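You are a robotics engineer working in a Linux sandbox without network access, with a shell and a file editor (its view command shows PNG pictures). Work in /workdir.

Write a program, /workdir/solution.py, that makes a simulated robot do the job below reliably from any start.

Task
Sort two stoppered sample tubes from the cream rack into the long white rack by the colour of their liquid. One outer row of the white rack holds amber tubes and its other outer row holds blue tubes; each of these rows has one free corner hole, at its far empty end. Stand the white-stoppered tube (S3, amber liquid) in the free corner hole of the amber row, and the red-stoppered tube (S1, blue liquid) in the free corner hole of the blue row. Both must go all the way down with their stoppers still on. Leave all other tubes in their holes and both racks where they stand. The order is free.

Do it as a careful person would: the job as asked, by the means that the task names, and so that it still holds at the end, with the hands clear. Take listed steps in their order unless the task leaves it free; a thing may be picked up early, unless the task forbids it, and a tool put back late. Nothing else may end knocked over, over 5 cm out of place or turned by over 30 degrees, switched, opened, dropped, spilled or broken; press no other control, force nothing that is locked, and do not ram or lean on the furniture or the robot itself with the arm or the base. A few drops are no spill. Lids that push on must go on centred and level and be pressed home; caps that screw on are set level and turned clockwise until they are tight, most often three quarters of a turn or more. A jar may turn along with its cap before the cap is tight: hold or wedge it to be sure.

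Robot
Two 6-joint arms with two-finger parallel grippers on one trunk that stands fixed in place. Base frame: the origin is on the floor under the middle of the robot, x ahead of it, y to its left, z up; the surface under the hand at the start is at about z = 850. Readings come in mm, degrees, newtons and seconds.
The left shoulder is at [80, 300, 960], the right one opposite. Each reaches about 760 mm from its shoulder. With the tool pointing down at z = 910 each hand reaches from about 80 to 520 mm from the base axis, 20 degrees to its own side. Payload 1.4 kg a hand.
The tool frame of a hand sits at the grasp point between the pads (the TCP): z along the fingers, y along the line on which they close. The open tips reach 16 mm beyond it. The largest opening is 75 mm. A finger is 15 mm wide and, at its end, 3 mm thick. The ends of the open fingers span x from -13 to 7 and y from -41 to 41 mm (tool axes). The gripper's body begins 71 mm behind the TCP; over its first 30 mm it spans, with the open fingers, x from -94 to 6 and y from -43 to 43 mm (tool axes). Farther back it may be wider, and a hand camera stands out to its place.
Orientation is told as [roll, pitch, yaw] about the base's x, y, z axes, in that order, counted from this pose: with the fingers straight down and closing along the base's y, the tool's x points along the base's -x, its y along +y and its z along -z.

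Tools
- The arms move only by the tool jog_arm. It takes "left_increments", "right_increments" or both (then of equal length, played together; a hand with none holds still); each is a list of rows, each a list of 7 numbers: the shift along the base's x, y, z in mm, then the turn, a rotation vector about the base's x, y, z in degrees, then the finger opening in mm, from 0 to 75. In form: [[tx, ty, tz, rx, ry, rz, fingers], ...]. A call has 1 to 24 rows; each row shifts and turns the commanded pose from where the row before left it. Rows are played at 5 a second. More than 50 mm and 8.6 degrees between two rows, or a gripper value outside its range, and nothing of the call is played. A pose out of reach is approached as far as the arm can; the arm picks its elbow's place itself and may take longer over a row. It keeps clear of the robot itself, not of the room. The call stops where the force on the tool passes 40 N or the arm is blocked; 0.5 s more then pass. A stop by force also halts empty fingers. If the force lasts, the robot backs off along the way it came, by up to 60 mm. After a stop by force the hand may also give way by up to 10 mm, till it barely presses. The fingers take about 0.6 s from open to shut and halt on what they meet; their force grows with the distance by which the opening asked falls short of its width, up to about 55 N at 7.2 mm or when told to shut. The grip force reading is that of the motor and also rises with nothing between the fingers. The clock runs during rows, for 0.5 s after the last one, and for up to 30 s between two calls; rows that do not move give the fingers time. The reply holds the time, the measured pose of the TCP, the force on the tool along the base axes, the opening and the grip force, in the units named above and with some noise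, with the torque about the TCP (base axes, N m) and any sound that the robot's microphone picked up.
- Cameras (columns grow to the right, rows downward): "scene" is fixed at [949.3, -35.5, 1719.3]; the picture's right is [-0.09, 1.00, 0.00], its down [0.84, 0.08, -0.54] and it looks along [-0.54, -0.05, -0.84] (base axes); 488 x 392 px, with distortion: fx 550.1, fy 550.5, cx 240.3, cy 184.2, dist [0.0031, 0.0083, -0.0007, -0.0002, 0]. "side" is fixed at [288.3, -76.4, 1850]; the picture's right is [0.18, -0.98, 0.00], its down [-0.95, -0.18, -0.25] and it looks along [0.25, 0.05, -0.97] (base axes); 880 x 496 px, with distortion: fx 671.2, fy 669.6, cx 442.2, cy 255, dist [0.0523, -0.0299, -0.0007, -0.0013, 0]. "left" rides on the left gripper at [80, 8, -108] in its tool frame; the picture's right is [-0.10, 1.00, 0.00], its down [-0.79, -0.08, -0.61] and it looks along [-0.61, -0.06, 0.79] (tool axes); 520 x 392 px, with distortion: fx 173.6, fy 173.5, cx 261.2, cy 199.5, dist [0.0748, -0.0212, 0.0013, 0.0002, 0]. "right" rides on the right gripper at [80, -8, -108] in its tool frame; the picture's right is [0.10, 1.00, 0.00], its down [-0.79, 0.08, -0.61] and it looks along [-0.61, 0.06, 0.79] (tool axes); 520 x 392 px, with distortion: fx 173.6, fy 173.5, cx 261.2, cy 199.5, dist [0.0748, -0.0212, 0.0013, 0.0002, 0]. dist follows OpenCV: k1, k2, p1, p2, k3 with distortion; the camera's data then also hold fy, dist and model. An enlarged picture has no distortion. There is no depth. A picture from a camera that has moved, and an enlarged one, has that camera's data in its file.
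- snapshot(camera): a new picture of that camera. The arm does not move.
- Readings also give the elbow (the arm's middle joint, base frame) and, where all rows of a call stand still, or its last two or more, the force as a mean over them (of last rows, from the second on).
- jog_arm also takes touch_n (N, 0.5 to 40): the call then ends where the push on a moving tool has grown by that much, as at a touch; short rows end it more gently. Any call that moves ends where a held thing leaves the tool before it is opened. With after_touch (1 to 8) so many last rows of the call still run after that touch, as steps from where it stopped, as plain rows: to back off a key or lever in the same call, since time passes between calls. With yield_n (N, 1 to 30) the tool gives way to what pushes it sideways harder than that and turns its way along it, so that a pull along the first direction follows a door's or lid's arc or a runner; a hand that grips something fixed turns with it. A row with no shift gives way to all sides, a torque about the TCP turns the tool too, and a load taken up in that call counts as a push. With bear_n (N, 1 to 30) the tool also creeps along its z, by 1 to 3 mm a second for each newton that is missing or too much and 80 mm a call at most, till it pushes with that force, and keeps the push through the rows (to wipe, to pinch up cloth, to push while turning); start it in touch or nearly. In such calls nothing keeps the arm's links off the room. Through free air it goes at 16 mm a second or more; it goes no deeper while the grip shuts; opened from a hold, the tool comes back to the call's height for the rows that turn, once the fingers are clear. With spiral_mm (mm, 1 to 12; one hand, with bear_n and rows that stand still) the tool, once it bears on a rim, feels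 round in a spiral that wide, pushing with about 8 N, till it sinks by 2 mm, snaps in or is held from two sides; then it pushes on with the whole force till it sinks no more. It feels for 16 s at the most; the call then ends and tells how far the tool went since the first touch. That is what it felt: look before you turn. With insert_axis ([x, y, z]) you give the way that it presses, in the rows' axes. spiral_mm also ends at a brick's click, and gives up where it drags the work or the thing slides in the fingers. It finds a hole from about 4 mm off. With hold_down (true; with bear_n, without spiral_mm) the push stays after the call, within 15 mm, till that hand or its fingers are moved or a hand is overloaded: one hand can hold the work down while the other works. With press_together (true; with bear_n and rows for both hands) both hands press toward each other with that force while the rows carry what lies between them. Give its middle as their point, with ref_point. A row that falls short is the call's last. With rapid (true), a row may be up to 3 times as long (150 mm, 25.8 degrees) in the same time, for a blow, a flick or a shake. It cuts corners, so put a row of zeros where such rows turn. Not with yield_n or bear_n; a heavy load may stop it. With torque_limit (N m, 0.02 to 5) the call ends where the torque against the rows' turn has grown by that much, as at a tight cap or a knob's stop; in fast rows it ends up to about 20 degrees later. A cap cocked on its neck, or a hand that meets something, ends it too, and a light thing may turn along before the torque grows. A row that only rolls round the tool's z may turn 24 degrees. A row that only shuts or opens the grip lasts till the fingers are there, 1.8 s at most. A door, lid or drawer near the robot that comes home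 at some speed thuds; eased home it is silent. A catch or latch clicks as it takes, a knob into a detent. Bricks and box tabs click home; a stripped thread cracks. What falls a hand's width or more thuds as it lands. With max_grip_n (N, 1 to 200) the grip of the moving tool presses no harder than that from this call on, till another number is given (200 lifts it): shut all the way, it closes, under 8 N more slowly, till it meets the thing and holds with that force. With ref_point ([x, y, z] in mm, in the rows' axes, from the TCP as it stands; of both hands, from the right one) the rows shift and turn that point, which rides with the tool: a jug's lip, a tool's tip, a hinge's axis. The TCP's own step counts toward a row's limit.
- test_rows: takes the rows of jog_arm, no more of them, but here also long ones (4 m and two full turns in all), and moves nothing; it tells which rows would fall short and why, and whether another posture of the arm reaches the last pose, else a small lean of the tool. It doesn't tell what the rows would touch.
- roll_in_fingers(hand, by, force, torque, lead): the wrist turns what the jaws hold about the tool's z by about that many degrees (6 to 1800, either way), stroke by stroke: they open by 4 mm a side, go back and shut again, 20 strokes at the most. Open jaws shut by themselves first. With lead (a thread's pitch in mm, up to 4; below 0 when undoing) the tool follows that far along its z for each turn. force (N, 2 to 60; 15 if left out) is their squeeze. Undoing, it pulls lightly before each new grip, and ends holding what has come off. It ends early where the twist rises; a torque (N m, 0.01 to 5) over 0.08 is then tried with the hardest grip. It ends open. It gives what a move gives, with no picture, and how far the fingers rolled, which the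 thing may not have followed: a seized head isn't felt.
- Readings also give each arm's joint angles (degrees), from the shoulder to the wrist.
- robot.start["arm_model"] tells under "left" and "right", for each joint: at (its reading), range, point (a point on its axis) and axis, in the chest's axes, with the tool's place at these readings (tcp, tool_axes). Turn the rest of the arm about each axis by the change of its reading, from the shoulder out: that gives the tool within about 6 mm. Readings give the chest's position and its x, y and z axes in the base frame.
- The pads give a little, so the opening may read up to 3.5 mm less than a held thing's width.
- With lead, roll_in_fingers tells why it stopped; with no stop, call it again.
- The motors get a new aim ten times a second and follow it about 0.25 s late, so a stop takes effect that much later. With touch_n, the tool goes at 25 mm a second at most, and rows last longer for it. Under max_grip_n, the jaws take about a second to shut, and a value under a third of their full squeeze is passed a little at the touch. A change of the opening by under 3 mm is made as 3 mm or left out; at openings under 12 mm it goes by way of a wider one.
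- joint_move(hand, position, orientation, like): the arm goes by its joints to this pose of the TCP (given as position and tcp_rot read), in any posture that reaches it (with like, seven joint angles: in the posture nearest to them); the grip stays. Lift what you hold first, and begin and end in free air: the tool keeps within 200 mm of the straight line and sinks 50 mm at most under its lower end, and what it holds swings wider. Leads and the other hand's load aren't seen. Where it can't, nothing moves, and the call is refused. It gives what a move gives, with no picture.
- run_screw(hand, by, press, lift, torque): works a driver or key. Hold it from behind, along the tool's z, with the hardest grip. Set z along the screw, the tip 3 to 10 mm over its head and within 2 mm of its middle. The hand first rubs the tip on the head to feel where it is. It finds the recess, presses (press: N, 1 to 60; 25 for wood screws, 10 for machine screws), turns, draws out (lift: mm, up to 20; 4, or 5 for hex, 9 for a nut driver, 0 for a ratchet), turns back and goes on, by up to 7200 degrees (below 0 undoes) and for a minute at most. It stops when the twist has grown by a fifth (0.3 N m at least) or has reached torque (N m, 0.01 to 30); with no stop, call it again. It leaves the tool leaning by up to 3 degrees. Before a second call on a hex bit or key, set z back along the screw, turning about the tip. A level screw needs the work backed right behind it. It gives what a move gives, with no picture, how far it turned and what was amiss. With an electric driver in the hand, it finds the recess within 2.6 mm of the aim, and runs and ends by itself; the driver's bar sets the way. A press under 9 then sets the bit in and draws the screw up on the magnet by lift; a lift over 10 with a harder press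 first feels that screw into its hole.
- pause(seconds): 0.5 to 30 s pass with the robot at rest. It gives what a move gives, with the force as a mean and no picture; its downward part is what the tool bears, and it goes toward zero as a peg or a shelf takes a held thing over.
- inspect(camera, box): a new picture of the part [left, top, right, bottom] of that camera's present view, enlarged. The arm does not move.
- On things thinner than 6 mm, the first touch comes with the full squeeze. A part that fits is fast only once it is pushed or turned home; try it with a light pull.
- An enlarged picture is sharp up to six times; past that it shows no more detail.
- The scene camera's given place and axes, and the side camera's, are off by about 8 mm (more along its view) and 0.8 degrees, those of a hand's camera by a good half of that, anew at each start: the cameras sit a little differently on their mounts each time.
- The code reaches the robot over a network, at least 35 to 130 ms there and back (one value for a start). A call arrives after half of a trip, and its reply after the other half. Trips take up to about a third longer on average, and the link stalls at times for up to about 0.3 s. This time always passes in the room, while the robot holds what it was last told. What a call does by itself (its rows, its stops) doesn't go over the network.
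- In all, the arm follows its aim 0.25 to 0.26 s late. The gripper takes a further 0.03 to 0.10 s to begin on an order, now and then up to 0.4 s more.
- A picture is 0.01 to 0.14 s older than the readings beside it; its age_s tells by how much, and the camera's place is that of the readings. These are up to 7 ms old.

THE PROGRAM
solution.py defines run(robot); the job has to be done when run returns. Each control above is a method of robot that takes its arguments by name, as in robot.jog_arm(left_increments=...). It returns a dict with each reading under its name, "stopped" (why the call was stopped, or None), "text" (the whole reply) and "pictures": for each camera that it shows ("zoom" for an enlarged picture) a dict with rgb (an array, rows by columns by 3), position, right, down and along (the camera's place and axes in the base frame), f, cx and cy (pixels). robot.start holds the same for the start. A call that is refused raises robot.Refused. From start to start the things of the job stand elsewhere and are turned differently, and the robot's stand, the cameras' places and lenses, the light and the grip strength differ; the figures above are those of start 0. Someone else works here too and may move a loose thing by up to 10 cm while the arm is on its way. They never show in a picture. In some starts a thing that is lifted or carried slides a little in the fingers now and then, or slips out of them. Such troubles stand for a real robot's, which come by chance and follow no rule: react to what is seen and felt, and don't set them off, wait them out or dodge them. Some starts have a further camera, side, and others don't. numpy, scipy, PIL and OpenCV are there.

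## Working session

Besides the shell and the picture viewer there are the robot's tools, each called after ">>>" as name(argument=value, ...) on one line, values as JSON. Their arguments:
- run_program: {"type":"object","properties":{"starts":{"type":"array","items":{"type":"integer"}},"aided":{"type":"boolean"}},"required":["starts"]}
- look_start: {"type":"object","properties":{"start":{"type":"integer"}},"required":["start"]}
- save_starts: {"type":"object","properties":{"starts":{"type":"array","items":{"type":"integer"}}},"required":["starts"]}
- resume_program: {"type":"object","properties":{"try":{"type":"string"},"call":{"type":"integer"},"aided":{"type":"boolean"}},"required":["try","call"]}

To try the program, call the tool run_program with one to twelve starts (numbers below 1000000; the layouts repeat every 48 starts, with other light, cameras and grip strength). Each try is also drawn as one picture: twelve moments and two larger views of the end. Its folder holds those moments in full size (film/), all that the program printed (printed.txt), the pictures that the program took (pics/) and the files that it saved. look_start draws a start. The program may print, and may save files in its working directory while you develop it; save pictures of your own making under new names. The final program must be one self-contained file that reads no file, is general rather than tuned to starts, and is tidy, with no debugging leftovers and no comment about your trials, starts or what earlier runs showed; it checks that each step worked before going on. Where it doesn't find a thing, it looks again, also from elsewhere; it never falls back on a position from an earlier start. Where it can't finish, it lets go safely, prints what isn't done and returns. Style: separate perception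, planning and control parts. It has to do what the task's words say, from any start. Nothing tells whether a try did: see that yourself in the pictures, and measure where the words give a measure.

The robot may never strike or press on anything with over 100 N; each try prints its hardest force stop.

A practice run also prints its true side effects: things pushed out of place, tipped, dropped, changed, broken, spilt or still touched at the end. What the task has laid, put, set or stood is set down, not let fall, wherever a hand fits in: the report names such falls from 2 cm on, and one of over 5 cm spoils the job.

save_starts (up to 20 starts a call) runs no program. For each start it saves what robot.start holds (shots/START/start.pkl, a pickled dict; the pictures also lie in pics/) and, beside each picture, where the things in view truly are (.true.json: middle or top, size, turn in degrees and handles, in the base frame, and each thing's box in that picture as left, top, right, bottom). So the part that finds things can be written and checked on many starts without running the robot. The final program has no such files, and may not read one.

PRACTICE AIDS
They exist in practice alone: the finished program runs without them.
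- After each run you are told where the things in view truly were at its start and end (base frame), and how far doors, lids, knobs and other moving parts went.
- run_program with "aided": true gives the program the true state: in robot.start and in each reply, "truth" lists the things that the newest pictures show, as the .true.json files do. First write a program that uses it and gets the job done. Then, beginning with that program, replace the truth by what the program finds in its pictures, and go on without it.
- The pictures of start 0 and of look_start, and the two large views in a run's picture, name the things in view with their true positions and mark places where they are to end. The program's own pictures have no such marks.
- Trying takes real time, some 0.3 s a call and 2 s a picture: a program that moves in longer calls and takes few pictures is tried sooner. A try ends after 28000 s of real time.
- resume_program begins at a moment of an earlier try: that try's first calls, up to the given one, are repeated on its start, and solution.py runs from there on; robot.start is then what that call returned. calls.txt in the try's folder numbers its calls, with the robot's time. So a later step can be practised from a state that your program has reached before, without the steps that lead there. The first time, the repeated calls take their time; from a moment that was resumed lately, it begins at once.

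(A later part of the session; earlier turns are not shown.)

```bash
cd /workdir; cat src/i_job.py
```

```text
# ----------------------------------------------------------------------------- the job

NAMES = {BLUE: "S1 (blue, red stopper)", AMBER: "S3 (amber, white stopper)"}
ATTEMPTS = 5


class Job:
    def __init__(self, robot):
        self.robot = robot
        self.hands = [Hand(robot, side) for side in ("left", "right")]
        self.cream, self.white = cream_rack(), white_rack()
        self.rows_read = False
        self.sources = {}   # the cream rack's hole of each sample
        self.done = set()

    def goal(self, colour):
        return Slot(self.white, self.white.goals[colour])

    def nearest_hand(self, rack, point=(0, 0)):
        return min(self.hands, key=lambda hand: np.linalg.norm(apply(hand.places[rack], (*point, 0)) - hand.chain.base))

    def other_hand(self, hand):
        return self.hands[hand is self.hands[0]]

    def park(self, hand):
        yaw = 40.0 if hand.side == "left" else -10.0
        hand.travel(frame(tool_rotation(65, yaw), hand.chain.base + turn(np.radians(yaw) * UP) @ (420, 0, TRAVEL_Z + 10)))

    def get_ready(self):
        """Lifts the hands off the table and finds how their cameras sit."""
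        for hand in self.hands:
            hand.go(frame(None, 30 * UP) @ hand.command, frame(tool_rotation(25, 0), hand.command[:3, 3] + 140 * UP))
            for pitch, yaw in ((80, 0), (92, 0), (80, 15), (80, -15), (65, 0)):
                hand.go(frame(tool_rotation(pitch, yaw), hand.chain.base + (470, 0, TRAVEL_Z + 10)))
                if hand.calibrate():
                    break

    def survey(self):
        """Finds both racks with the fixed cameras."""
        for hand in self.hands:
            self.park(hand)
        cameras = [name for name in ("side", "scene") if name in self.robot.start["pictures"]]
        for rack, models in ((self.cream, [self.cream]), (self.white, [white_rack(), white_rack(mirrored=True)])):
            place = find_rack(self.robot, cameras, models)
            if place is None:
                raise Trouble(f"the {rack.name} rack isn't seen")
            for hand in self.hands:
                hand.places[rack] = same_way_round(place, hand.places.get(rack, place))

    def read_rows(self):
        """Sees from near by which row of the white rack holds which colour, and at which end."""
        hand = self.nearest_hand(self.white)
        place = hand.places[self.white]
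        hand.travel(look_pose(hand.chain, apply(place, 80 * UP), 300.0, 33.0))
        models = [white_rack(), white_rack(mirrored=True)]
        _, rack, pose = best_model(hand.snapshot(), models, inverse(hand.camera()) @ place, 0.2)
        score, rack, pose = best_model(hand.zoom(apply(pose, rack.corners)), models, pose, 0.02)
        if score < GOOD_FIT:
            raise Trouble("the white rack's rows aren't made out")
        hand.note(rack, pose)
        self.other_hand(hand).places[rack] = same_way_round(place, hand.places[rack])
        for each in self.hands:
            del each.places[self.white]
        self.white, self.rows_read = rack, True
        self.park(hand)

    def find_samples(self):
        """Sees from two sides what stands in the cream rack."""
        hand = self.nearest_hand(self.cream)
        self.park(self.other_hand(hand))
        tubes, samples = read_rack([hand.look_at(Slot(self.cream, (0, 0)), aside) for aside in (14, -14)], self.cream)
        self.cream.tubes = {hole: self.cream.seat + TUBE_LENGTH + STOPPER_HEIGHT * (hole in samples.values())
                            for hole in tubes}
        self.sources = {colour: Slot(self.cream, hole) for colour, hole in samples.items()}

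    def fetch(self, colour):
        """Takes a sample out of the cream rack, with the hand that suits it; returns that hand."""
        source, target = self.sources[colour], self.goal(colour)
        plan = min((plan_transfer(hand, source, target) for hand in self.hands), key=lambda plan: plan.cost)
        hand = plan.hand
        self.park(self.other_hand(hand))
        hand.look_at(source)
        plan = plan_transfer(hand, source, target)
        if plan.cost == np.inf:
            raise Trouble("neither hand reaches both holes")
        pick(hand, plan.stance, source, colour)
        del source.rack.tubes[source.hole]
        Pilot(hand, source).draw_out(11.0, pace=2.5)
        return hand

    def is_home(self, hand, colour):
        """Whether a sample is seen all the way down in its hole, with its stopper on."""
        goal = self.goal(colour)
        for aside in (0, 15, -15):
            hand.look_at(goal, aside)
            tube = find_standing(hand.sight(goal.rack, slot_ends(goal)), *goal, colour, hand.cover(goal.rack))
            if tube is not None and abs(tube[2, 3] - goal.rack.seat) < 3.0:
                goal.rack.tubes[goal.hole] = goal.rack.seat + TUBE_LENGTH + STOPPER_HEIGHT
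                return True
        return False

    def finish(self, hand):
        """Delivers the sample that a hand holds, and checks on it."""
        colour = hand.colour
        place(hand, self.other_hand(hand), self.goal(colour))
        if not self.is_home(hand, colour):
            raise Trouble(f"{NAMES[colour]} isn't seen all the way down in its hole")
        self.done.add(colour)

    def work(self):
        """Looks at how things stand, and does what is left to do."""
        self.survey()
        if not self.rows_read:
            self.read_rows()
        for hand in self.hands:
            if hand.holding():
                self.finish(hand)
        self.find_samples()
        for colour in NAMES:
            if colour in self.done:
                continue
            goal = self.goal(colour)
            if colour in self.sources:
                self.finish(self.fetch(colour))
            elif self.is_home(self.nearest_hand(goal.rack, goal.hole), colour):
                self.done.add(colour)
        if len(self.done) < len(NAMES):
            raise Trouble("a sample isn't seen in either rack")

    def back_off(self):
        """Takes both hands up out of the racks after something went wrong."""
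        for hand in self.hands:
            if hand.opening == 0 and not hand.holding():
                hand.colour = hand.held = None
                hand.set_opening(RELEASE_OPENING)
            for slot in (self.goal(hand.colour), self.sources.get(hand.colour)) if hand.holding() else ():
                if slot and np.linalg.norm(Pilot(hand, slot).misalignment()[1]) < 8.0:
                    with contextlib.suppress(Trouble):
                        Pilot(hand, slot).draw_out(6.0)
            if hand.pose[2, 3] < TABLE_Z + 200:
                hand.rise(TABLE_Z + 210 - hand.pose[2, 3])

    def give_up(self, hand):
        """Frees a hand of its sample, which goes back into its hole or, failing that, onto the table."""
        try:
            place(hand, self.other_hand(hand), self.sources[hand.colour])
        except (Trouble, self.robot.Refused):
            self.back_off()
            if hand.holding():
                lay_down(hand, self.cream)

    def run(self):
        self.get_ready()
        for _ in range(ATTEMPTS):
            try:
                self.work()
                break
            except (Trouble, self.robot.Refused) as trouble:
                print(trouble)
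                self.back_off()
        for hand in self.hands:
            if hand.holding():
                self.give_up(hand)
        for hand in self.hands:
            self.park(hand)
        for colour, name in NAMES.items():
            print(name, "is in its hole" if colour in self.done else "is NOT in its hole")


def run(robot):
    Job(robot).run()
```

```bash
cd /workdir; cat src/a_geometry.py src/b_models.py src/f_control.py
```

```text
"""Moves two stoppered tubes from the cream rack to their corner holes in the white rack.

Parts: geometry, object models, perception, planning, control, and the job itself.
Lengths are in mm; angles are in radians unless a name or a comment says degrees.
"""
import contextlib
import itertools
from collections import namedtuple

import cv2
import numpy as np
from scipy import fft, ndimage, optimize
from scipy.spatial.transform import Rotation

# ----------------------------------------------------------------------------- geometry

UP = np.array([0.0, 0.0, 1.0])
TOOL_DOWN = np.diag([-1.0, 1.0, -1.0])


def unit(v):
    v = np.asarray(v, float)
    return v / np.maximum(np.linalg.norm(v, axis=-1, keepdims=True), 1e-12)


def turn(vector):
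    """Rotation matrix of a rotation vector."""
    return cv2.Rodrigues(np.asarray(vector, float).reshape(3, 1))[0]


def turn_vector(matrix):
    return Rotation.from_matrix(matrix).as_rotvec()


def turn_onto(a, b):
    """The smallest rotation that takes direction a to direction b."""
    axis = np.cross(a, b)
    return turn(unit(axis) * np.arctan2(np.linalg.norm(axis), np.dot(a, b)))


def frame(rotation=None, origin=(0, 0, 0)):
    """A 4 x 4 pose."""
    pose = np.eye(4)
    if rotation is not None:
        u, _, vt = np.linalg.svd(rotation)
        pose[:3, :3] = u @ vt
    pose[:3, 3] = origin
    return pose


def inverse(pose):
    return frame(pose[:3, :3].T, -pose[:3, :3].T @ pose[:3, 3])


def apply(pose, points):
    return np.asarray(points, float) @ pose[:3, :3].T + pose[:3, 3]


def nudge(step, centre=(0, 0, 0)):
    """The motion that turns by step[3:] about centre and shifts by step[:3]."""
    pose = np.eye(4)
    pose[:3, :3] = turn(step[3:])
    pose[:3, 3] = centre - pose[:3, :3] @ centre + step[:3]
    return pose


def difference(a, b):
    """Shift and rotation vector that take pose b to pose a."""
    return np.r_[a[:3, 3] - b[:3, 3], turn_vector(a[:3, :3] @ b[:3, :3].T)]


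def tool_rotation(pitch, yaw, roll=0.0):
    """Tool axes for angles in degrees; pitch 0 points down and pitch 90 ahead."""
    return Rotation.from_euler("xyz", [roll, -pitch, yaw], degrees=True).as_matrix() @ TOOL_DOWN


# ----------------------------------------------------------------------------- object models

TABLE_Z = 850.0
TUBE_RADIUS, TUBE_LENGTH = 6.0, 100.0
STOPPER_RADIUS, STOPPER_HEIGHT = 7.0, 11.0
LEDGE = 5.6     # over its round bottom a tube's wall begins with a step, which can catch on a hole's rim
WALL_PLAY, BOTTOM_PLAY = 0.9, 1.45      # how far off a hole's middle the wall, and the bottom, can be in it
TUBE_ENDS = np.outer((-8, 118), UP)      # a little beyond a stoppered tube, in its own frame
FILL_HEIGHT = 80.0      # of the open tubes, which are clear above it
FINGER_EDGE, FINGER_REACH = 7.0, 16.0       # a fingertip's corner, along the tool's x and z
BLUE, AMBER, RED = range(3)


def line_samples(a, b, spacing=4.0):
    """Points on a straight edge, each followed by the edge's direction."""
    a, b = np.array(a, float), np.array(b, float)
    count = max(2, round(np.linalg.norm(b - a) / spacing))
    points = a + np.outer((np.arange(count) + 0.5) / count, b - a)
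    return np.c_[points, np.tile(unit(b - a), (count, 1))]


def ring_samples(x, y, z, radius, count=12):
    """Points on a level circle, each followed by its tangent."""
    angle = (np.arange(count) + 0.5) * 2 * np.pi / count
    cos, sin, zero = np.cos(angle), np.sin(angle), np.zeros(count)
    return np.c_[x + radius * cos, y + radius * sin, zero + z, -sin, cos, zero]


class Rack:
    """A rack in its own frame: origin on the table under its middle, y along its rows."""

    def __init__(self, name, rows, columns, pitch, hole_radius, plates, shelves, half_width, ends, guide, seat):
        self.name, self.pitch = name, np.array(pitch)
        self.top, self.guide, self.seat = plates[0][1], guide, seat     # where a tube's bottom meets each plate
        grid = np.stack(np.meshgrid(np.arange(rows) - (rows - 1) / 2,
                                    np.arange(columns) - (columns - 1) / 2, indexing="ij"), -1)
        self.holes = grid * self.pitch
        inner, outer, end_width, end_height = ends
        self.size = np.array([end_width, outer, end_height])
        self.boxes, rims, outline = [], [], []
        for low, high in plates:
            rims += [ring_samples(x, y, high, hole_radius) for x, y in self.holes.reshape(-1, 2)]
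        for low, high in plates + shelves:
            self.boxes.append(((-half_width, -inner, low), (half_width, inner, high)))
            for x, z in itertools.product((-half_width, half_width), (low, high)):
                outline.append(line_samples((x, 2 - inner, z), (x, inner - 2, z)))
        for side in (-1, 1):
            near, far = sorted((side * inner, side * outer))
            self.boxes.append(((-end_width, near, 0), (end_width, far, end_height)))
            for y in (near, far):
                outline.append(line_samples((3 - end_width, y, end_height), (end_width - 3, y, end_height)))
                outline += [line_samples((x, y, 4), (x, y, end_height - 3)) for x in (-end_width, end_width)]
            outline.append(line_samples((3 - end_width, side * inner, self.top),
                                        (end_width - 3, side * inner, self.top)))
        self.edges = np.vstack(rims + outline)
        self.is_rim = np.arange(len(self.edges)) < sum(map(len, rims))
        self.corners = np.array(list(itertools.product(*zip(self.size * (-1, -1, 0), self.size))))
        self.blocks = [((0, 0), (end_width, inner), self.top)]      # (middle, half size, top) of its solid parts
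        self.blocks += [((0, side * (inner + outer) / 2), (end_width, (outer - inner) / 2), end_height)
                        for side in (-1, 1)]
        self.tubes = {}     # hole: top of the tube that stands in it
        self.marks = np.zeros((0, 5))   # (x, y, z, colour, weight): where a colour should or shouldn't show

    def hidden(self, points, eye, by_tubes=True):
        """Which points the rack's own parts hide from an eye (all in the rack's frame)."""
        ray = eye - points
        ray[np.abs(ray) < 1e-6] = 1e-6
        hidden = np.zeros(len(points), bool)
        for low, high in self.boxes:
            a, b = (np.add(low, 0.15) - points) / ray, (np.subtract(high, 0.15) - points) / ray
            enter, leave = np.minimum(a, b).max(1), np.maximum(a, b).min(1)
            hidden |= (enter < leave) & (leave > 0)
        for hole, top in self.tubes.items() if by_tubes else []:
            opaque = top if top > self.seat + TUBE_LENGTH else self.seat + FILL_HEIGHT
            hidden |= behind_tube(points, eye, hole, self.seat, opaque, TUBE_RADIUS + 0.4)
        return hidden


def behind_tube(points, eye, axis, low, high, radius):
    """Which points an upright cylinder hides from an eye."""
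    ray, offset = eye - points, points[:, :2] - axis
    flat = (ray[:, :2] ** 2).sum(1) + 1e-9
    nearest = -(offset * ray[:, :2]).sum(1) / flat
    depth = radius ** 2 - ((offset + nearest[:, None] * ray[:, :2]) ** 2).sum(1)
    half = np.sqrt(np.maximum(depth, 0) / flat)
    a, b = (np.array([[low], [high]]) - points[:, 2]) / (ray[:, 2] + 1e-9)
    enter = np.maximum(np.maximum(nearest - half, np.minimum(a, b)), 0)
    return (depth > 0) & (enter < np.minimum(nearest + half, np.maximum(a, b)))


def cream_rack():
    return Rack("cream", 2, 6, (26.0, 26.0), 6.8, plates=[(57.0, 60.0), (22.0, 25.0)], shelves=[(1.4, 4.4)],
                half_width=32.0, ends=(80.5, 84.0, 32.4, 61.7), guide=25.0, seat=5.0)


def white_rack(mirrored=False):
    """The white rack, amber tubes in its +x row; mirrored tells at which end they stand."""
    rack = Rack("white", 4, 15, (21.5, 15.13), 6.7, plates=[(91.5, 103.0), (57.5, 69.1)],
                shelves=[(26.6, 36.2), (3.0, 15.2)], half_width=41.8, ends=(117.7, 124.7, 42.0, 115.0),
                guide=69.1, seat=37.0)
    rack.blocks += [((0, side * 134), (24, 10), 111.0) for side in (-1, 1)]     # a handle, at either end
    marks, rack.goals = [], {}
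    for colour, row, count in ((AMBER, rack.holes[-1, ::-1], 8), (BLUE, rack.holes[0], 7)):
        row = row * (1, -1 if mirrored else 1)
        rack.goals[colour] = tuple(row[-1])
        rack.tubes.update({(x, y): rack.seat + TUBE_LENGTH for x, y in row[:count]})
        for index, (x, y) in enumerate(row[:-1]):
            marks += [(x, y, z, colour, 1 if index < count else -1) for z in (45, 74, 81, 105, 109)]
    rack.marks = np.array(marks, float)
    return rack


def tube_edges(eye):
    """The edges that a stoppered tube shows to an eye, in its own frame: z along it from its bottom."""
    front = unit(eye * (1, 1, 0))
    side = np.cross(UP, front)
    edges = []
    for radius, low, high, spacing in ((5.2, 8, 51, 2.5), (6.0, 6, 71, 5.0), (5.05, 95.5, 98.5, 1.0),
                                       (STOPPER_RADIUS, 101, 110, 1.5)):
        edges += [line_samples(x * side + low * UP, x * side + high * UP, spacing) for x in (-radius, radius)]
    for radius, z in ((5.2, 9.5), (5.2, 52.5), (6.05, 72.0), (6.05, 86.0), (4.1, 92.3), (6.7, 100.3), (6.5, 111.0)):
        ring = ring_samples(0, 0, z, radius, 28)
        far_side = (z > 110 and eye[2] > z) or (90 < z < 95 and eye[2] < z)
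        edges.append(ring[ring[:, :3] @ front * (-1 if far_side else 1) > 0.6 * radius])
    down = np.cross(side, unit(eye - TUBE_RADIUS * UP))
    angle = np.linspace(-1.2, 1.2, 13)[:, None]
    for radius in (TUBE_RADIUS, 5.15):
        edges.append(np.c_[TUBE_RADIUS * UP + radius * (np.cos(angle) * down + np.sin(angle) * side),
                           np.cos(angle) * side - np.sin(angle) * down])
    return np.vstack(edges)


def liquid_marks(eye):
    """Points (x, y, z, weight) where the liquid's colour should, or shouldn't, show to an eye."""
    front = unit(eye * (1, 1, 0))
    side = np.cross(UP, front)
    marks = [(*(x * side + z * UP), weight) for z in range(18, 48, 3)
             for x, weight in ((-7, -1), (-4, 1), (0, 1), (4, 1), (7, -1))]
    marks += [(*(5 * front + x * side + z * UP), weight) for x in (-2, 0, 2)
              for z, weight in ((6, -1), (8, -1), (16, 1), (48, 1), (50, 1), (62, -1))]
    return np.array(marks)


def finger_size(z):
    """A finger's thickness, and the x of its back, at a place along the tool's z."""
    return np.interp(-z, (-16, 8, 45, 71), (3, 8, 27, 30)), 0.93 * z - 21


def behind_fingers(points, eye, opening):
    """Which points the fingers hide from an eye (all in the tool's frame)."""
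    x, y, z = np.moveaxis(points[:, None] + np.arange(1.0, 50.0)[:, None] * unit(eye - points)[:, None], -1, 0)
    thickness, back = finger_size(z)
    depth = np.abs(y) - opening / 2
    return ((z < FINGER_REACH) & (x > back) & (x < FINGER_EDGE) & (depth > 0.5) & (depth < thickness)).any(1)


def gripper_points(opening, camera_y):
    """Points (tool frame) on those sides of the gripper that come near things, each with a margin to keep."""
    points = []
    for z, side in itertools.product(np.arange(FINGER_REACH, -72, -4), (-1, 1)):
        thickness, back = finger_size(z)
        points += [(FINGER_EDGE, side * (opening / 2 + y), z, 0) for y in np.linspace(0, thickness, 5)]
        points += [(x, side * (opening / 2 + thickness), z, 0) for x in np.arange(0, back, -6)[:6]]
    points += [(x, y, z, 2) for x, y in [(7, y) for y in range(-45, 46, 6)] + [(-10, -45), (-10, 45)]
               for z in range(-71, -102, -6)]
    points += [(x, camera_y * x / 85, -120, 9) for x in range(0, 80, 6)]
    points += [(x, camera_y + y, z, 5) for x, y, z in itertools.product((72, 86, 100), (-11, 0, 11), (-107, -120, -133))]
    return np.array(points, float)


# ----------------------------------------------------------------------------- control

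GRIP_LIMIT = 7.9        # N; a light grip lets a tube pivot in the fingers before it can drag a rack
LEAST_SQUEEZES, MOST_SQUEEZE = (6.5,) * 4 + (5.0,) * 4 + (3.0,) * 4, 12.0     # grip readings to accept, grip by grip
GLASS_WIDTHS = (9.0, 12.4)      # what the opening reads when the pads are on a tube's glass
CREEP_PACE = 0.8        # mm a row
JOINT_PLAY = np.radians([0.2, 0.76, 0.27, 0.24, 0.25, 0.25])    # how far friction lets each joint trail its aim


class Trouble(Exception):
    """A step didn't work out."""


class Arm:
    """Drives one arm. Its poses are as the motors read them."""

    def __init__(self, robot, side):
        self.robot, self.side = robot, side
        self.chain = Chain(robot.start, side)
        self.read(robot.start)
        self.slack = np.zeros(6)    # how far each joint's aim lies ahead of it
        self.opening = 75.0

    def read(self, reply):
        roll, pitch, yaw = reply[self.side + "_tcp_rot"]
        self.pose = frame(tool_rotation(-pitch, yaw, roll), reply[self.side + "_position"])
        self.joints = np.radians(reply[self.side + "_joint angles"])[self.chain.used]
        self.width, self.squeeze = reply[self.side + "_gripper_width"], reply[self.side + "_finger_force"]

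    @property
    def command(self):
        return self.chain.pose(self.joints + self.slack)

    def play(self, commands, **options):
        """Commands these poses one after the other and reads where the arm got to."""
        steps = [difference(b, a) for a, b in zip([self.command, *commands], commands)]
        rows = [[*map(float, step[:3]), *map(float, np.degrees(step[3:])), float(self.opening)] for step in steps]
        for first in range(0, len(rows), 24):
            reply = self.robot.jog_arm(**{self.side + "_increments": rows[first:first + 24]}, **options)
            self.read(reply)
            if reply["stopped"]:
                self.slack = np.zeros(6)
                raise Trouble(f"the {self.side} arm was stopped: {reply['stopped']}")
            if "out of reach" in reply["text"]:     # the rest of the rows wasn't played
                return

    def go(self, *poses, pace=25.0):
        """Commands a path through these poses, in rows of at most pace mm."""
        path = [step for a, b in zip([self.command, *poses], poses) for step in self.chain.sweep(a, b, pace)]
        aim, slack = self.joints + self.slack, self.slack
        for pose in path:
            last, aim = aim, self.chain.solve(pose, aim)[0]
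            slack = np.clip(slack + aim - last, -JOINT_PLAY, JOINT_PLAY)
        self.play(path + path[-1:] * 3)
        self.slack = slack

    def ease(self, shift, spin=(0, 0, 0), about=None, pace=CREEP_PACE, by_wrist=False, spare=10.0):
        """Shifts the tool and turns it about a point, taking up each joint's play before that joint is to move."""
        def goal(part):
            return self.chain.within_reach(nudge(np.r_[shift, spin] * part, centre) @ start, spare)

        start = self.chain.pose(self.joints)
        centre = start[:3, 3] + (0 if about is None else about - self.pose[:3, 3])
        end = self.chain.solve(goal(1.0), self.joints, by_wrist)[0]
        length = max(np.linalg.norm(shift), 150 * np.linalg.norm(spin), 150 * np.abs(end - self.joints).max(), 1.0)
        count, path = int(np.ceil(length / pace)), [self.joints]
        for part in np.arange(1, count + 1) / count:
            path.append(self.chain.solve(goal(part), path[-1], by_wrist)[0])
        leads = JOINT_PLAY * np.clip(np.diff(path, axis=0) * count / np.radians(0.05), -1, 1)
        aims = [self.joints + (self.slack + leads[0]) / 2, self.joints + leads[0], *(path[1:] + leads)]
        self.play([self.chain.pose(aim) for aim in aims], yield_n=30)
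        way = np.sign(leads[-1])
        followed = (self.joints - path[0]) * way > np.radians(0.15)
        self.slack = np.where(followed, way * JOINT_PLAY, np.clip(aims[-1] - self.joints, -JOINT_PLAY, JOINT_PLAY))
        if by_wrist:    # an idle joint that creeps is being drawn by its aim
            self.slack[0] *= -0.7

    def rise(self, height):
        """Lifts the hand straight up, and slowly, since a soft arm dips as it starts on a quick move."""
        self.ease(height * UP, pace=2.5)

    def set_opening(self, opening):
        self.opening = opening
        self.play([self.command] * 2)

    def grip(self):
        self.opening = 0.0
        self.play([self.command] * 9, max_grip_n=GRIP_LIMIT)

    def holding(self):
        return self.opening == 0 and self.width > GLASS_WIDTHS[0]
```

```bash
cd /workdir; cat src/c_perception.py
```

```text
# ----------------------------------------------------------------------------- perception

GOOD_FIT, FAIR_FIT, WEAK_FIT = 0.6, 0.45, 0.25      # least scores of a rack: searched for, expected, followed


def ramp(value, low, high):
    return np.clip((value - low) / (high - low), 0, 1)


def sample(image, pixels):
    """Values of an image at any array of (u, v) places; zero outside it."""
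    flat = np.asarray(pixels, np.float32).reshape(-1, 2)
    padded = np.zeros((-(-max(len(flat), 1) // 1024) * 1024, 2), np.float32)
    padded[:len(flat)] = np.clip(flat, -1e4, 1e4)
    values = cv2.remap(image, padded.reshape(-1, 1024, 2), None, cv2.INTER_LINEAR)
    return values.reshape((-1,) + image.shape[2:])[:len(flat)].reshape(pixels.shape[:-1] + image.shape[2:])


def log_gradients(rgb, blur):
    image = np.log(cv2.GaussianBlur(rgb.astype(np.float32), (0, 0), blur) + 25)
    return [cv2.Sobel(image, cv2.CV_32F, dx, 1 - dx) * (blur / 8) for dx in (1, 0)]


def orientation_field(gx, gy):
    """Edge direction as (cos 2a, sin 2a), of length near one on any clear edge, dark or light."""
    xx, yy, xy = (gx * gx).sum(-1), (gy * gy).sum(-1), (gx * gy).sum(-1)
    return np.dstack([xx - yy, 2 * xy]) / (xx + yy + 0.018 ** 2)[..., None]


class View:
    """One picture without distortion, with the pose that its camera is said to have."""

    def __init__(self, picture):
        self.rgb = np.ascontiguousarray(picture["rgb"])
        self.size = np.array(self.rgb.shape[1::-1])
        self.f = float(picture["f"])
        self.centre = np.array([picture["cx"], picture["cy"]], float)
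        self.pose = frame(np.c_[picture["right"], picture["down"], picture["along"]], picture["position"])
        if "dist" in picture:
            matrix = np.array([[self.f, 0, self.centre[0]], [0, picture["fy"], self.centre[1]], [0, 0, 1]])
            wanted = matrix.copy()
            wanted[1, 1] = self.f
            self.rgb = cv2.undistort(self.rgb, matrix, np.array(picture["dist"], float), None, wanted)
        self.gx, self.gy = log_gradients(self.rgb, 0.9)
        self.field = orientation_field(self.gx, self.gy)
        red, green, blue = np.moveaxis(np.log(cv2.GaussianBlur(self.rgb.astype(np.float32), (0, 0), 0.7) + 12), -1, 0)
        red -= np.clip(np.median(red - green), -0.2, 0.2)       # most things in view are grey: this is the cast
        blue -= np.clip(np.median(blue - green), -0.05, 0.1)
        self.colours = np.dstack([
            ramp(blue - np.maximum(red, green), 0.15, 0.45),
            ramp(red - green, 0.22, 0.38) * ramp(green - blue, 0.12, 0.3),
            ramp(red - green, 0.5, 0.8) * ramp(green - blue, 0.4, 0.2)])

    def pixels(self, points):
        """Where points, given in the camera's frame, lie in the picture."""
        return self.centre + self.f * points[..., :2] / np.maximum(points[..., 2:], 1e-3)

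    def inside(self, pixels, margin=3):
        return ((pixels >= margin) & (pixels <= self.size - 1 - margin)).all(-1)

    def outline(self, pose, edges):
        """Pixels and unit normals of edge samples of a thing with this pose in the camera's frame."""
        points = apply(pose, edges[:, :3])
        pixels = self.pixels(points)
        along = unit(self.pixels(points + 0.1 * edges[:, 3:] @ pose[:3, :3].T) - pixels)
        return pixels, along[:, ::-1] * (-1, 1)

    def nearest_edges(self, pixels, normals, reach):
        """For each pixel, how far along its normal the best edge lies, and that edge's clearness (0 to 1)."""
        steps = np.linspace(-reach - 0.7, reach + 0.7, 2 * int(np.ceil(reach * 1.4)) + 3)
        places = pixels[:, None] + steps[:, None] * normals[:, None]
        gx, gy = sample(self.gx, places), sample(self.gy, places)
        nx, ny = normals[:, None, :1], normals[:, None, 1:]
        across = np.linalg.norm(gx * nx + gy * ny, axis=-1)
        along = np.linalg.norm(gx * ny - gy * nx, axis=-1)
        middle = across[:, 1:-1]
        peak = (middle >= across[:, :-2]) & (middle > across[:, 2:]) & (middle > 2 * along[:, 1:-1])
        clearness = peak * middle ** 2 / (middle ** 2 + 0.015 ** 2)
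        best = (clearness * np.exp(-1.2 * (steps[1:-1] / reach) ** 2)).argmax(1)
        rows = np.arange(len(pixels))
        a, b, c = (across[rows, best + i] for i in range(3))
        fraction = np.clip(0.5 * (a - c) / np.minimum(a - 2 * b + c, -1e-9), -0.5, 0.5)
        return steps[best + 1] + fraction * (steps[1] - steps[0]), clearness[rows, best] * self.inside(pixels)


def doubled(normals):
    return np.stack([normals[..., 0] ** 2 - normals[..., 1] ** 2, 2 * normals[..., 0] * normals[..., 1]], -1)


class RackFit:
    """Fits a rack to one picture. Its poses take rack points into the camera's frame."""

    def __init__(self, view, rack, pose):
        self.view, self.rack = view, rack
        eye = inverse(pose)[:3, 3]
        pixels = view.pixels(apply(pose, rack.edges[:, :3]))
        margin = -0.15 * view.size[0]
        shown = ~rack.hidden(rack.edges[:, :3], eye) & view.inside(pixels, margin)
        shown &= ~rack.is_rim | (unit(eye - rack.edges[:, :3])[:, 2] > 0.12)    # rims seen edge-on run together
        self.edges, self.is_rim = rack.edges[shown], rack.is_rim[shown]
        facing = rack.marks[:, :3] + 5.5 * unit((eye - rack.marks[:, :3]) * (1, 1, 0))
        self.marks = np.c_[facing, rack.marks[:, 3:]][~rack.hidden(facing, eye, by_tubes=False)]
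        self.middle = self.edges[:, :3].mean(0) if len(self.edges) else np.zeros(3)
        self.scale = view.f / max(apply(pose, self.middle)[2], 50)      # pixels per mm

    def colour_score(self, colours, pixels):
        """How well the colours at the marks' pixels (last but one axis) agree with the marks."""
        weights = self.marks[:, 4]
        values = sample(colours, pixels)[..., np.arange(len(weights)), self.marks[:, 3].astype(int)]
        return values @ weights / max((weights > 0).sum(), 1)

    def score(self, pose):
        """Share of the edges that are found where this pose puts them, and the colours' agreement."""
        pixels, normals = self.view.outline(pose, self.edges)
        inside = self.view.inside(pixels)
        agreement = (sample(self.view.field, pixels) * doubled(normals)).sum(1) * inside
        edges = agreement.sum() / max(inside.sum(), 0.6 * len(inside), 60)
        return edges + 0.25 * self.colour_score(self.view.colours, self.view.pixels(apply(pose, self.marks[:, :3])))

    def refine(self, pose, reaches, spread=(15.0, 0.06), every=1):
        """Pulls the model's edges onto the picture's; spread (mm, rad) is how far the pose may be off."""
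        view, edges = self.view, self.edges[::every]
        trust = np.where(self.is_rim[::every], 1.0, 0.5)
        prior = np.diag(np.repeat(1 / np.square(spread), 3))
        moved = np.zeros(6)
        for reach in reaches:
            reach = max(reach * self.scale, 1.5)
            pixels, normals = view.outline(pose, edges)
            gaps, clearness = view.nearest_edges(pixels, normals, reach)
            points, centre = apply(pose, edges[:, :3]), apply(pose, self.middle)
            depth = np.maximum(points[:, 2:], 1.0)
            slope = np.c_[normals, -(normals * points[:, :2] / depth).sum(1)] * view.f / depth
            jacobian = np.c_[slope, np.cross(points - centre, slope)]
            step = np.zeros(6)
            for width in (reach / 1.5, reach / 3, reach / 4):
                weights = trust * clearness / (1 + ((gaps - jacobian @ step) / width) ** 2) / (3 * reach) ** 2 * 4
                information = jacobian.T @ (jacobian * weights[:, None]) + prior
                step = np.linalg.solve(information, jacobian.T @ (weights * gaps) - prior @ moved)
            pose, moved = nudge(step, centre) @ pose, moved + step
        return pose

    def guesses(self, pose, swing, count):
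        """The likeliest poses if the camera is turned by up to swing and stands a little elsewhere."""
        view, edges = self.view, self.edges[::max(1, len(self.edges) // 260)]
        field = cv2.GaussianBlur(view.field, (0, 0), max(1.1 * self.scale, 0.8))
        colours = cv2.GaussianBlur(view.colours, (0, 0), max(2.0 * self.scale, 0.8))
        centre = apply(pose, self.middle)
        sight = unit(centre)
        side = unit(np.cross(sight, (0, 1, 0)))
        axes = np.array([side, np.cross(sight, side), sight])
        half = int(np.ceil(swing * np.linalg.norm(centre) / 2.2))
        grid = np.stack(np.meshgrid(*[np.linspace(-swing, swing, 2 * half + 1)] * 2), -1)
        pans = Rotation.from_rotvec(grid.reshape(-1, 2) @ axes[:2]).as_matrix().astype(np.float32)
        variants = [np.zeros(4)]
        if swing > 0.04:
            variants += [np.array(v) for v in itertools.product((-.04, .04), (-.04, .04), (-.04, 0, .04), (-.03, .03))]
        found = []
        for variant in variants:
            start = nudge(np.r_[variant[3] * centre, variant[:3] @ axes], centre) @ pose
            wanted = doubled(view.outline(start, edges)[1]).astype(np.float32)
            points = apply(start, np.r_[edges[:, :3], self.marks[:, :3]]).astype(np.float32)
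            pixels = view.pixels(points @ pans.transpose(0, 2, 1))
            scores = sample(field, pixels[:, :len(edges)]).reshape(len(pans), -1) @ wanted.ravel() / len(edges)
            scores = (scores + 0.15 * self.colour_score(colours, pixels[:, len(edges):])).reshape(grid.shape[:2])
            peaks = np.flatnonzero(scores == ndimage.maximum_filter(scores, 3))
            found += [(scores.flat[i], frame(pans[i].astype(float)) @ start)
                      for i in peaks[np.argsort(-scores.flat[peaks])[:3]]]
        return [pose for _, pose in sorted(found, key=lambda entry: -entry[0])[:count]]


def fit_rack(view, rack, pose, swing):
    """The rack's pose in the camera's frame, near the given one, and the score of that fit."""
    fit = RackFit(view, rack, pose)
    if len(fit.edges) < 60:
        return pose, 0.0
    starts = fit.guesses(pose, swing, 10 if swing > 0.04 else 3)
    every = max(1, len(fit.edges) // 500)
    best = max((fit.refine(start, (3, 3, 2, 2, 1.2), every=every) for start in starts), key=fit.score)
    fit = RackFit(view, rack, best)
    while True:
        shifts = [(0, side * rack.pitch[1], 0) for side in (-1, 1)] + [(side * rack.pitch[0], 0, 0) for side in (-1, 1)]
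        rival = max((fit.refine(best @ frame(None, shift), (2, 1.2), every=every) for shift in shifts), key=fit.score)
        if fit.score(rival) < fit.score(best) + 0.005:
            break
        best = rival
    fit = RackFit(view, rack, best)
    best = fit.refine(best, (2, 1.5, 1.0, 0.8, 0.6))
    return best, fit.score(best)


def follow_rack(view, rack, pose):
    """As fit_rack, for a pose that is known to a millimetre or two."""
    fit = RackFit(view, rack, pose)
    if len(fit.edges) < 60:
        return pose, 0.0
    pose = fit.refine(pose, (3, 2, 2, 1.2, 1.0, 0.8, 0.6), spread=(0.4, 0.002))
    return pose, fit.score(pose)


def standing(pose):
    """The nearest pose of a thing that stands level on the table."""
    yaw = np.arctan2(pose[1, 0] - pose[0, 1], pose[0, 0] + pose[1, 1])
    return frame(turn(yaw * UP), (*pose[:2, 3], TABLE_Z))


def same_way_round(place, other):
    """A rack's place, with its two ends taken for each other if that agrees better with another place."""
    return place if place[:3, 0] @ other[:3, 0] > 0 else place @ frame(turn(np.pi * UP))


def scan_table(view, rack, count, area=((200, -520), (1000, 680)), cell=2.0):
    """Likely places of a rack anywhere on the table: matches its top plate in a view from above."""
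    x, y = (np.arange(low, high, cell) for low, high in zip(*area))
    plane = np.stack(np.broadcast_arrays(x[None], y[:, None], TABLE_Z + rack.top), -1)
    pixels = view.pixels(apply(inverse(view.pose), plane))
    field = orientation_field(*log_gradients(sample(view.rgb, pixels), 0.6))
    field *= ndimage.binary_erosion(view.inside(pixels), iterations=2)[..., None]
    spectrum = fft.fft2(field[..., 0] + 1j * field[..., 1])
    edges = rack.edges[np.abs(rack.edges[:, 2] - rack.top) < 0.01]
    best, best_yaw = np.full(field.shape[:2], -1.0), np.zeros(field.shape[:2])
    for yaw in np.arange(0, np.pi, 1.6 * cell / rack.size[1]):
        spin = turn(yaw * UP)[:2, :2]
        columns, rows = np.rint(edges[:, :2] @ spin.T / cell).astype(int).T
        template = np.zeros(field.shape[:2], np.complex64)
        np.add.at(template, (rows, columns), -((edges[:, 3:5] @ spin.T) @ (1, 1j)) ** 2)
        match = fft.ifft2(spectrum * np.conj(fft.fft2(template))).real / len(edges)
        best_yaw[match > best] = yaw
        best = np.maximum(best, match)
    peaks = np.argwhere(best == ndimage.maximum_filter(best, 25))
    peaks = peaks[np.argsort(-best[tuple(peaks.T)])[:count]]
    return [(best[row, column], frame(turn(best_yaw[row, column] * UP), (x[column], y[row], TABLE_Z)))
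            for row, column in peaks]


def find_mount(view, mount, opening):
    """The camera's pose on the tool, from where the two dark fingertips show; None if they don't."""
    tips = np.array([[FINGER_EDGE, side * (opening / 2 + 1.8), FINGER_REACH] for side in (-1, 1)])
    grey = cv2.GaussianBlur(view.rgb.max(2), (0, 0), 1.0)
    dark = cv2.threshold(grey, 0, 1, cv2.THRESH_BINARY_INV + cv2.THRESH_OTSU)[1]
    labels = cv2.connectedComponents(dark)[1]
    found = []
    for tip in tips:
        face = tip - list(itertools.product((0, 8, 16), (-4, 0, 4), (20, 26, 32)))
        columns, rows = np.clip(view.pixels(apply(inverse(mount), face)), 0, view.size - 1).astype(int).T
        votes = np.bincount(labels[rows, columns], minlength=2)[1:]
        if not votes.any():
            return None
        finger = np.argwhere(labels == votes.argmax() + 1)[:, ::-1]
        end, stem = view.pixels(apply(inverse(mount), [tip, tip - (0, 0, 10)]))
        height = finger @ unit(end - stem)
        found.append(finger[height > height.max() - 2.5].mean(0))

    def misses(origin):
        return (view.pixels(apply(inverse(frame(mount[:3, :3], origin)), tips)) - found).ravel()

    fit = optimize.least_squares(misses, mount[:3, 3])
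    if np.abs(fit.fun).max() > 0.008 * view.f or np.linalg.norm(fit.x - mount[:3, 3]) > 16:
        return None
    return frame(mount[:3, :3], fit.x)


class TubeFit:
    """Fits a stoppered tube to several pictures.

    Each sight is a view with its camera's pose; all poses are in one frame. The spread tells how far the
    tube may be off along and about the axes of the pivot, a pose in that frame.
    """

    def __init__(self, sights, colour, pose, pivot, spread, hidden=None):
        self.colour, self.start, self.pivot, self.spread = colour, pose, pivot, np.asarray(spread, float)
        self.sights = []
        for view, camera in sights:
            eye = apply(inverse(pose), camera[:3, 3])
            edges, marks = tube_edges(eye), liquid_marks(eye)
            if hidden is not None:
                edges, marks = (part[~hidden(apply(pose, part[:, :3]), camera[:3, 3])] for part in (edges, marks))
            self.sights.append((view, inverse(camera), edges, marks, view.f / np.linalg.norm(eye - 50 * UP)))

    def pose(self, step):
        pose = self.pivot @ nudge(step) @ inverse(self.pivot) @ self.start
        return frame(pose[:3, :3], pose[:3, 3])

    def scores(self, steps, sights, blur=0.0):
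        """How well edges and colour agree with the sights after each of these steps (blur in mm)."""
        spins = Rotation.from_rotvec(steps[:, 3:]).as_matrix().astype(np.float32)
        local = inverse(self.pivot) @ self.start
        edge_sum, edge_count, colour_sum, colour_count = 0.0, 0.0, 0.0, 0.0
        for view, to_camera, edges, marks, scale in sights:
            field, colours = view.field, np.ascontiguousarray(view.colours[..., self.colour])
            if blur:
                field, colours = (cv2.GaussianBlur(image, (0, 0), blur * scale) for image in (field, colours))
                field *= np.sqrt(max(blur * scale, 1))
            points = apply(local, np.r_[edges[:, :3], marks[:, :3]]) @ spins.transpose(0, 2, 1) + steps[:, None, :3]
            pixels = view.pixels(apply(to_camera @ self.pivot, points))
            inside = view.inside(pixels)
            wanted = doubled(view.outline(to_camera @ self.start, edges)[1])
            edge_sum += ((sample(field, pixels[:, :len(edges)]) * wanted).sum(-1) * inside[:, :len(edges)]).sum(1)
            colour_sum += sample(colours, pixels[:, len(edges):]) @ marks[:, 3]
            edge_count += inside[:, :len(edges)].sum(1).mean()
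            colour_count += (inside[:, len(edges):] @ (marks[:, 3] > 0).astype(float)).mean()
        return edge_sum / max(edge_count, 30), colour_sum / max(colour_count, 15)

    def merit(self, steps, blur=0.0):
        edges, colour = self.scores(steps, self.sights, blur)
        return edges + 0.4 * colour - 0.004 * ((steps / self.spread) ** 2).sum(1)

    def refine(self, step, reaches):
        """Pulls the tube's edges onto those of the pictures."""
        prior = np.diag(1 / self.spread ** 2)
        for reach in reaches:
            pose, rows, gaps, trust = self.pose(step), [], [], []
            for view, to_camera, edges, _, scale in self.sights:
                pixels, normals = view.outline(to_camera @ pose, edges)
                gap, clearness = view.nearest_edges(pixels, normals, max(reach * scale, 1.0))
                points = apply(to_camera @ pose, edges[:, :3])
                slope = np.c_[normals, -(normals * points[:, :2] / points[:, 2:]).sum(1)] * view.f / points[:, 2:]
                slope = slope @ (to_camera @ self.pivot)[:3, :3] / scale
                arms = apply(inverse(self.pivot) @ pose, edges[:, :3]) - step[:3]
                rows.append(np.c_[slope, np.cross(arms, slope)])
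                gaps.append(gap / scale)
                trust.append(clearness / (0.3 ** 2 + (1.5 / scale) ** 2 + reach ** 2))
            jacobian, gaps, trust = np.vstack(rows), np.concatenate(gaps), np.concatenate(trust)
            change = np.zeros(6)
            for width in (reach, reach / 1.5, reach / 2):
                weights = trust / (1 + ((gaps - jacobian @ change) / width) ** 2)
                information = jacobian.T @ (jacobian * weights[:, None]) + prior
                change = np.linalg.solve(information, jacobian.T @ (weights * gaps) - prior @ step)
            step = step + change
        return step

    def best(self):
        """The tube's pose, the score of its edges in each sight, and that of its colour."""
        dice = np.random.default_rng(0)
        steps, spread = np.zeros((1, 6)), self.spread
        for blur, kept in ((1.6, 30), (1.0, 20), (0.6, 12), (0.4, 6)):
            steps = np.r_[steps, steps[dice.integers(len(steps), size=900)] + dice.normal(size=(900, 6)) * spread]
            steps = steps[np.argsort(-self.merit(steps, blur))[:kept]]
            spread = np.minimum(self.spread, blur * np.repeat([0.9, 0.016], 3))
        steps = np.array([self.refine(step, (1.0, 0.7, 0.5, 0.4, 0.3)) for step in (np.zeros(6), *steps)])
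        step = steps[None, self.merit(steps).argmax()]
        edges = [self.scores(step, [sight])[0][0] for sight in self.sights]
        return self.pose(step[0]), edges, self.scores(step, self.sights)[1][0]


def hole_evidence(view, rack, pose, hole):
    """How much a hole seems to hold a tube, a stopper, and each colour (all about 0 to 1)."""
    foot = np.r_[hole, rack.seat]
    eye = inverse(pose)[:3, 3]
    tube = pose @ frame(None, foot)
    side = np.cross(UP, unit((eye - foot) * (1, 1, 0)))
    glass = [line_samples(x * side + 62 * UP, x * side + 98 * UP, 3.0) for x in (-5.7, 5.7)]
    glass += [ring_samples(0, 0, TUBE_LENGTH, 5.8, 20)]
    stopper = tube_edges(eye - foot)
    leans = [frame(turn((a, b, 0))) for a, b in itertools.product(np.linspace(-0.027, 0.027, 7), repeat=2)]
    shapes = []
    for edges in (np.vstack(glass), stopper[stopper[:, 2] > 92]):
        outlines = (view.outline(tube @ lean, edges) for lean in leans)
        shapes.append(max((sample(view.field, pixels) * doubled(normals)).sum(1).mean() for pixels, normals in outlines))
    liquid = foot + [x * side + z * UP for x in (-3, 0, 3) for z in range(12, 52, 3)]
    liquid = liquid[~rack.hidden(liquid, eye, by_tubes=False)]
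    head = foot + [x * side + z * UP for x in (-3, 0, 3) for z in (103, 106, 109)]
    blue, amber, _ = sample(view.colours, view.pixels(apply(pose, liquid))).sum(0) / max(len(liquid), 6)
    return *shapes, blue, amber, sample(view.colours, view.pixels(apply(pose, head)))[:, RED].mean()


def read_rack(sights, rack):
    """The holes that hold a tube, and of those the hole of each sample that is seen, by its liquid's colour.

    Each sight is a view and the rack's pose in it; a tube behind an empty hole misleads only one of them.
    """
    holes = [tuple(hole) for hole in rack.holes.reshape(-1, 2)]
    evidence = np.array([[hole_evidence(view, rack, pose, hole) for hole in holes] for view, pose in sights])
    glass, (_, stopper, blue, amber, red) = evidence[..., 0].min(0), evidence.mean(0).T
    likeness = {BLUE: stopper + 0.5 * red + 0.3 * blue, AMBER: stopper - 0.5 * red + 0.3 * amber}
    samples = {colour: holes[scores.argmax()] for colour, scores in likeness.items()
               if scores.max() > 0.5 and (red[scores.argmax()] > 0.4) == (colour == BLUE)}
    return [hole for hole, score in zip(holes, glass) if score > 0.33 or hole in samples.values()], samples


def find_standing(sight, rack, hole, colour, hidden):
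    """The pose of a stoppered tube in a hole, on its seat or caught on the guide plate; None if none shows there."""
    starts = [frame(None, (*hole, height)) for height in (rack.seat, rack.guide - LEDGE)]
    spread = (0.6, 0.6, 3.0, 0.022, 0.022, 0.001)
    tube, edges, _ = max((TubeFit([sight], colour, start, start, spread, hidden).best() for start in starts),
                         key=lambda fit: fit[1])
    return tube if edges[0] > 0.42 else None


class HoleCentre:
    """Where a hole's middle is felt to be, against where it is seen, from the places that a tube takes in it."""

    def __init__(self, likeliest=(0, 0)):
        self.grid = np.stack(np.meshgrid(*[np.arange(-2.5, 2.55, 0.1)] * 2, indexing="ij"), -1)
        self.belief = np.exp(-0.5 * ((self.grid - likeliest) ** 2).sum(-1) / 0.6 ** 2)

    def note(self, place, nearest, farthest):
        """Takes in that the middle lies within this range of distances from a place."""
        distance = np.linalg.norm(self.grid - place, axis=-1)
        self.belief *= 0.05 + np.exp(-0.5 * ((distance - np.clip(distance, nearest, farthest)) / 0.3) ** 2)
        self.belief /= self.belief.max()

    def aim(self):
        return self.grid.reshape(-1, 2)[ndimage.gaussian_filter(self.belief, 4.0).argmax()]


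def enlarge(robot, camera, lens, points, margin=8.0):
    """An enlarged picture of points that are given in the camera's frame; lens is any whole view of that camera."""
    pixels = np.clip(lens.pixels(points), 0, lens.size)
    low, high = pixels.min(0) - margin, pixels.max(0) + margin
    half = lens.size / 2 * np.clip(((high - low) / lens.size).max(), 1 / 6, 1)
    middle = np.clip((low + high) / 2, half, lens.size - half)
    box = [*map(float, middle - half), *map(float, middle + half)]
    return View(robot.inspect(camera=camera, box=box)["pictures"]["zoom"])


def best_model(view, models, pose, swing):
    """Fits each model of a rack, either way round if there are several: the best score, its model and its pose."""
    ways = [pose @ frame(turn(half_turns * np.pi * UP)) for half_turns in range(len(models))]
    fits = [(rack, *fit_rack(view, rack, way, swing)) for rack, way in itertools.product(models, ways)]
    rack, pose, score = max(fits, key=lambda fit: fit[2])
    return score, rack, pose


def search_rack(robot, camera, whole, models):
    """Looks for a rack all over a camera's whole view: its score, the model that fits, and its pose in the camera."""
    best = (0.0, None, None)
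    for _, guess in scan_table(whole, models[0], 3):
        guess = inverse(whole.pose) @ guess
        view = enlarge(robot, camera, whole, apply(guess, models[0].corners))
        swing = min(12.0 / np.linalg.norm(guess[:3, 3]), 0.04)
        best = max(best, best_model(view, models, guess, swing), key=lambda entry: entry[0])
        if best[0] > GOOD_FIT:
            break
    return best


def find_rack(robot, cameras, models):
    """The place on the table of the rack that one of these models fits, by the fixed cameras; None if unseen."""
    best_score, best_place = 0.5, None
    for camera in cameras:
        whole = View(robot.snapshot(camera=camera)["pictures"][camera])
        score, _, pose = search_rack(robot, camera, whole, models)
        if score > best_score:
            best_score, best_place = score, standing(whole.pose @ pose)
        if score > GOOD_FIT:
            break
    return best_place
```

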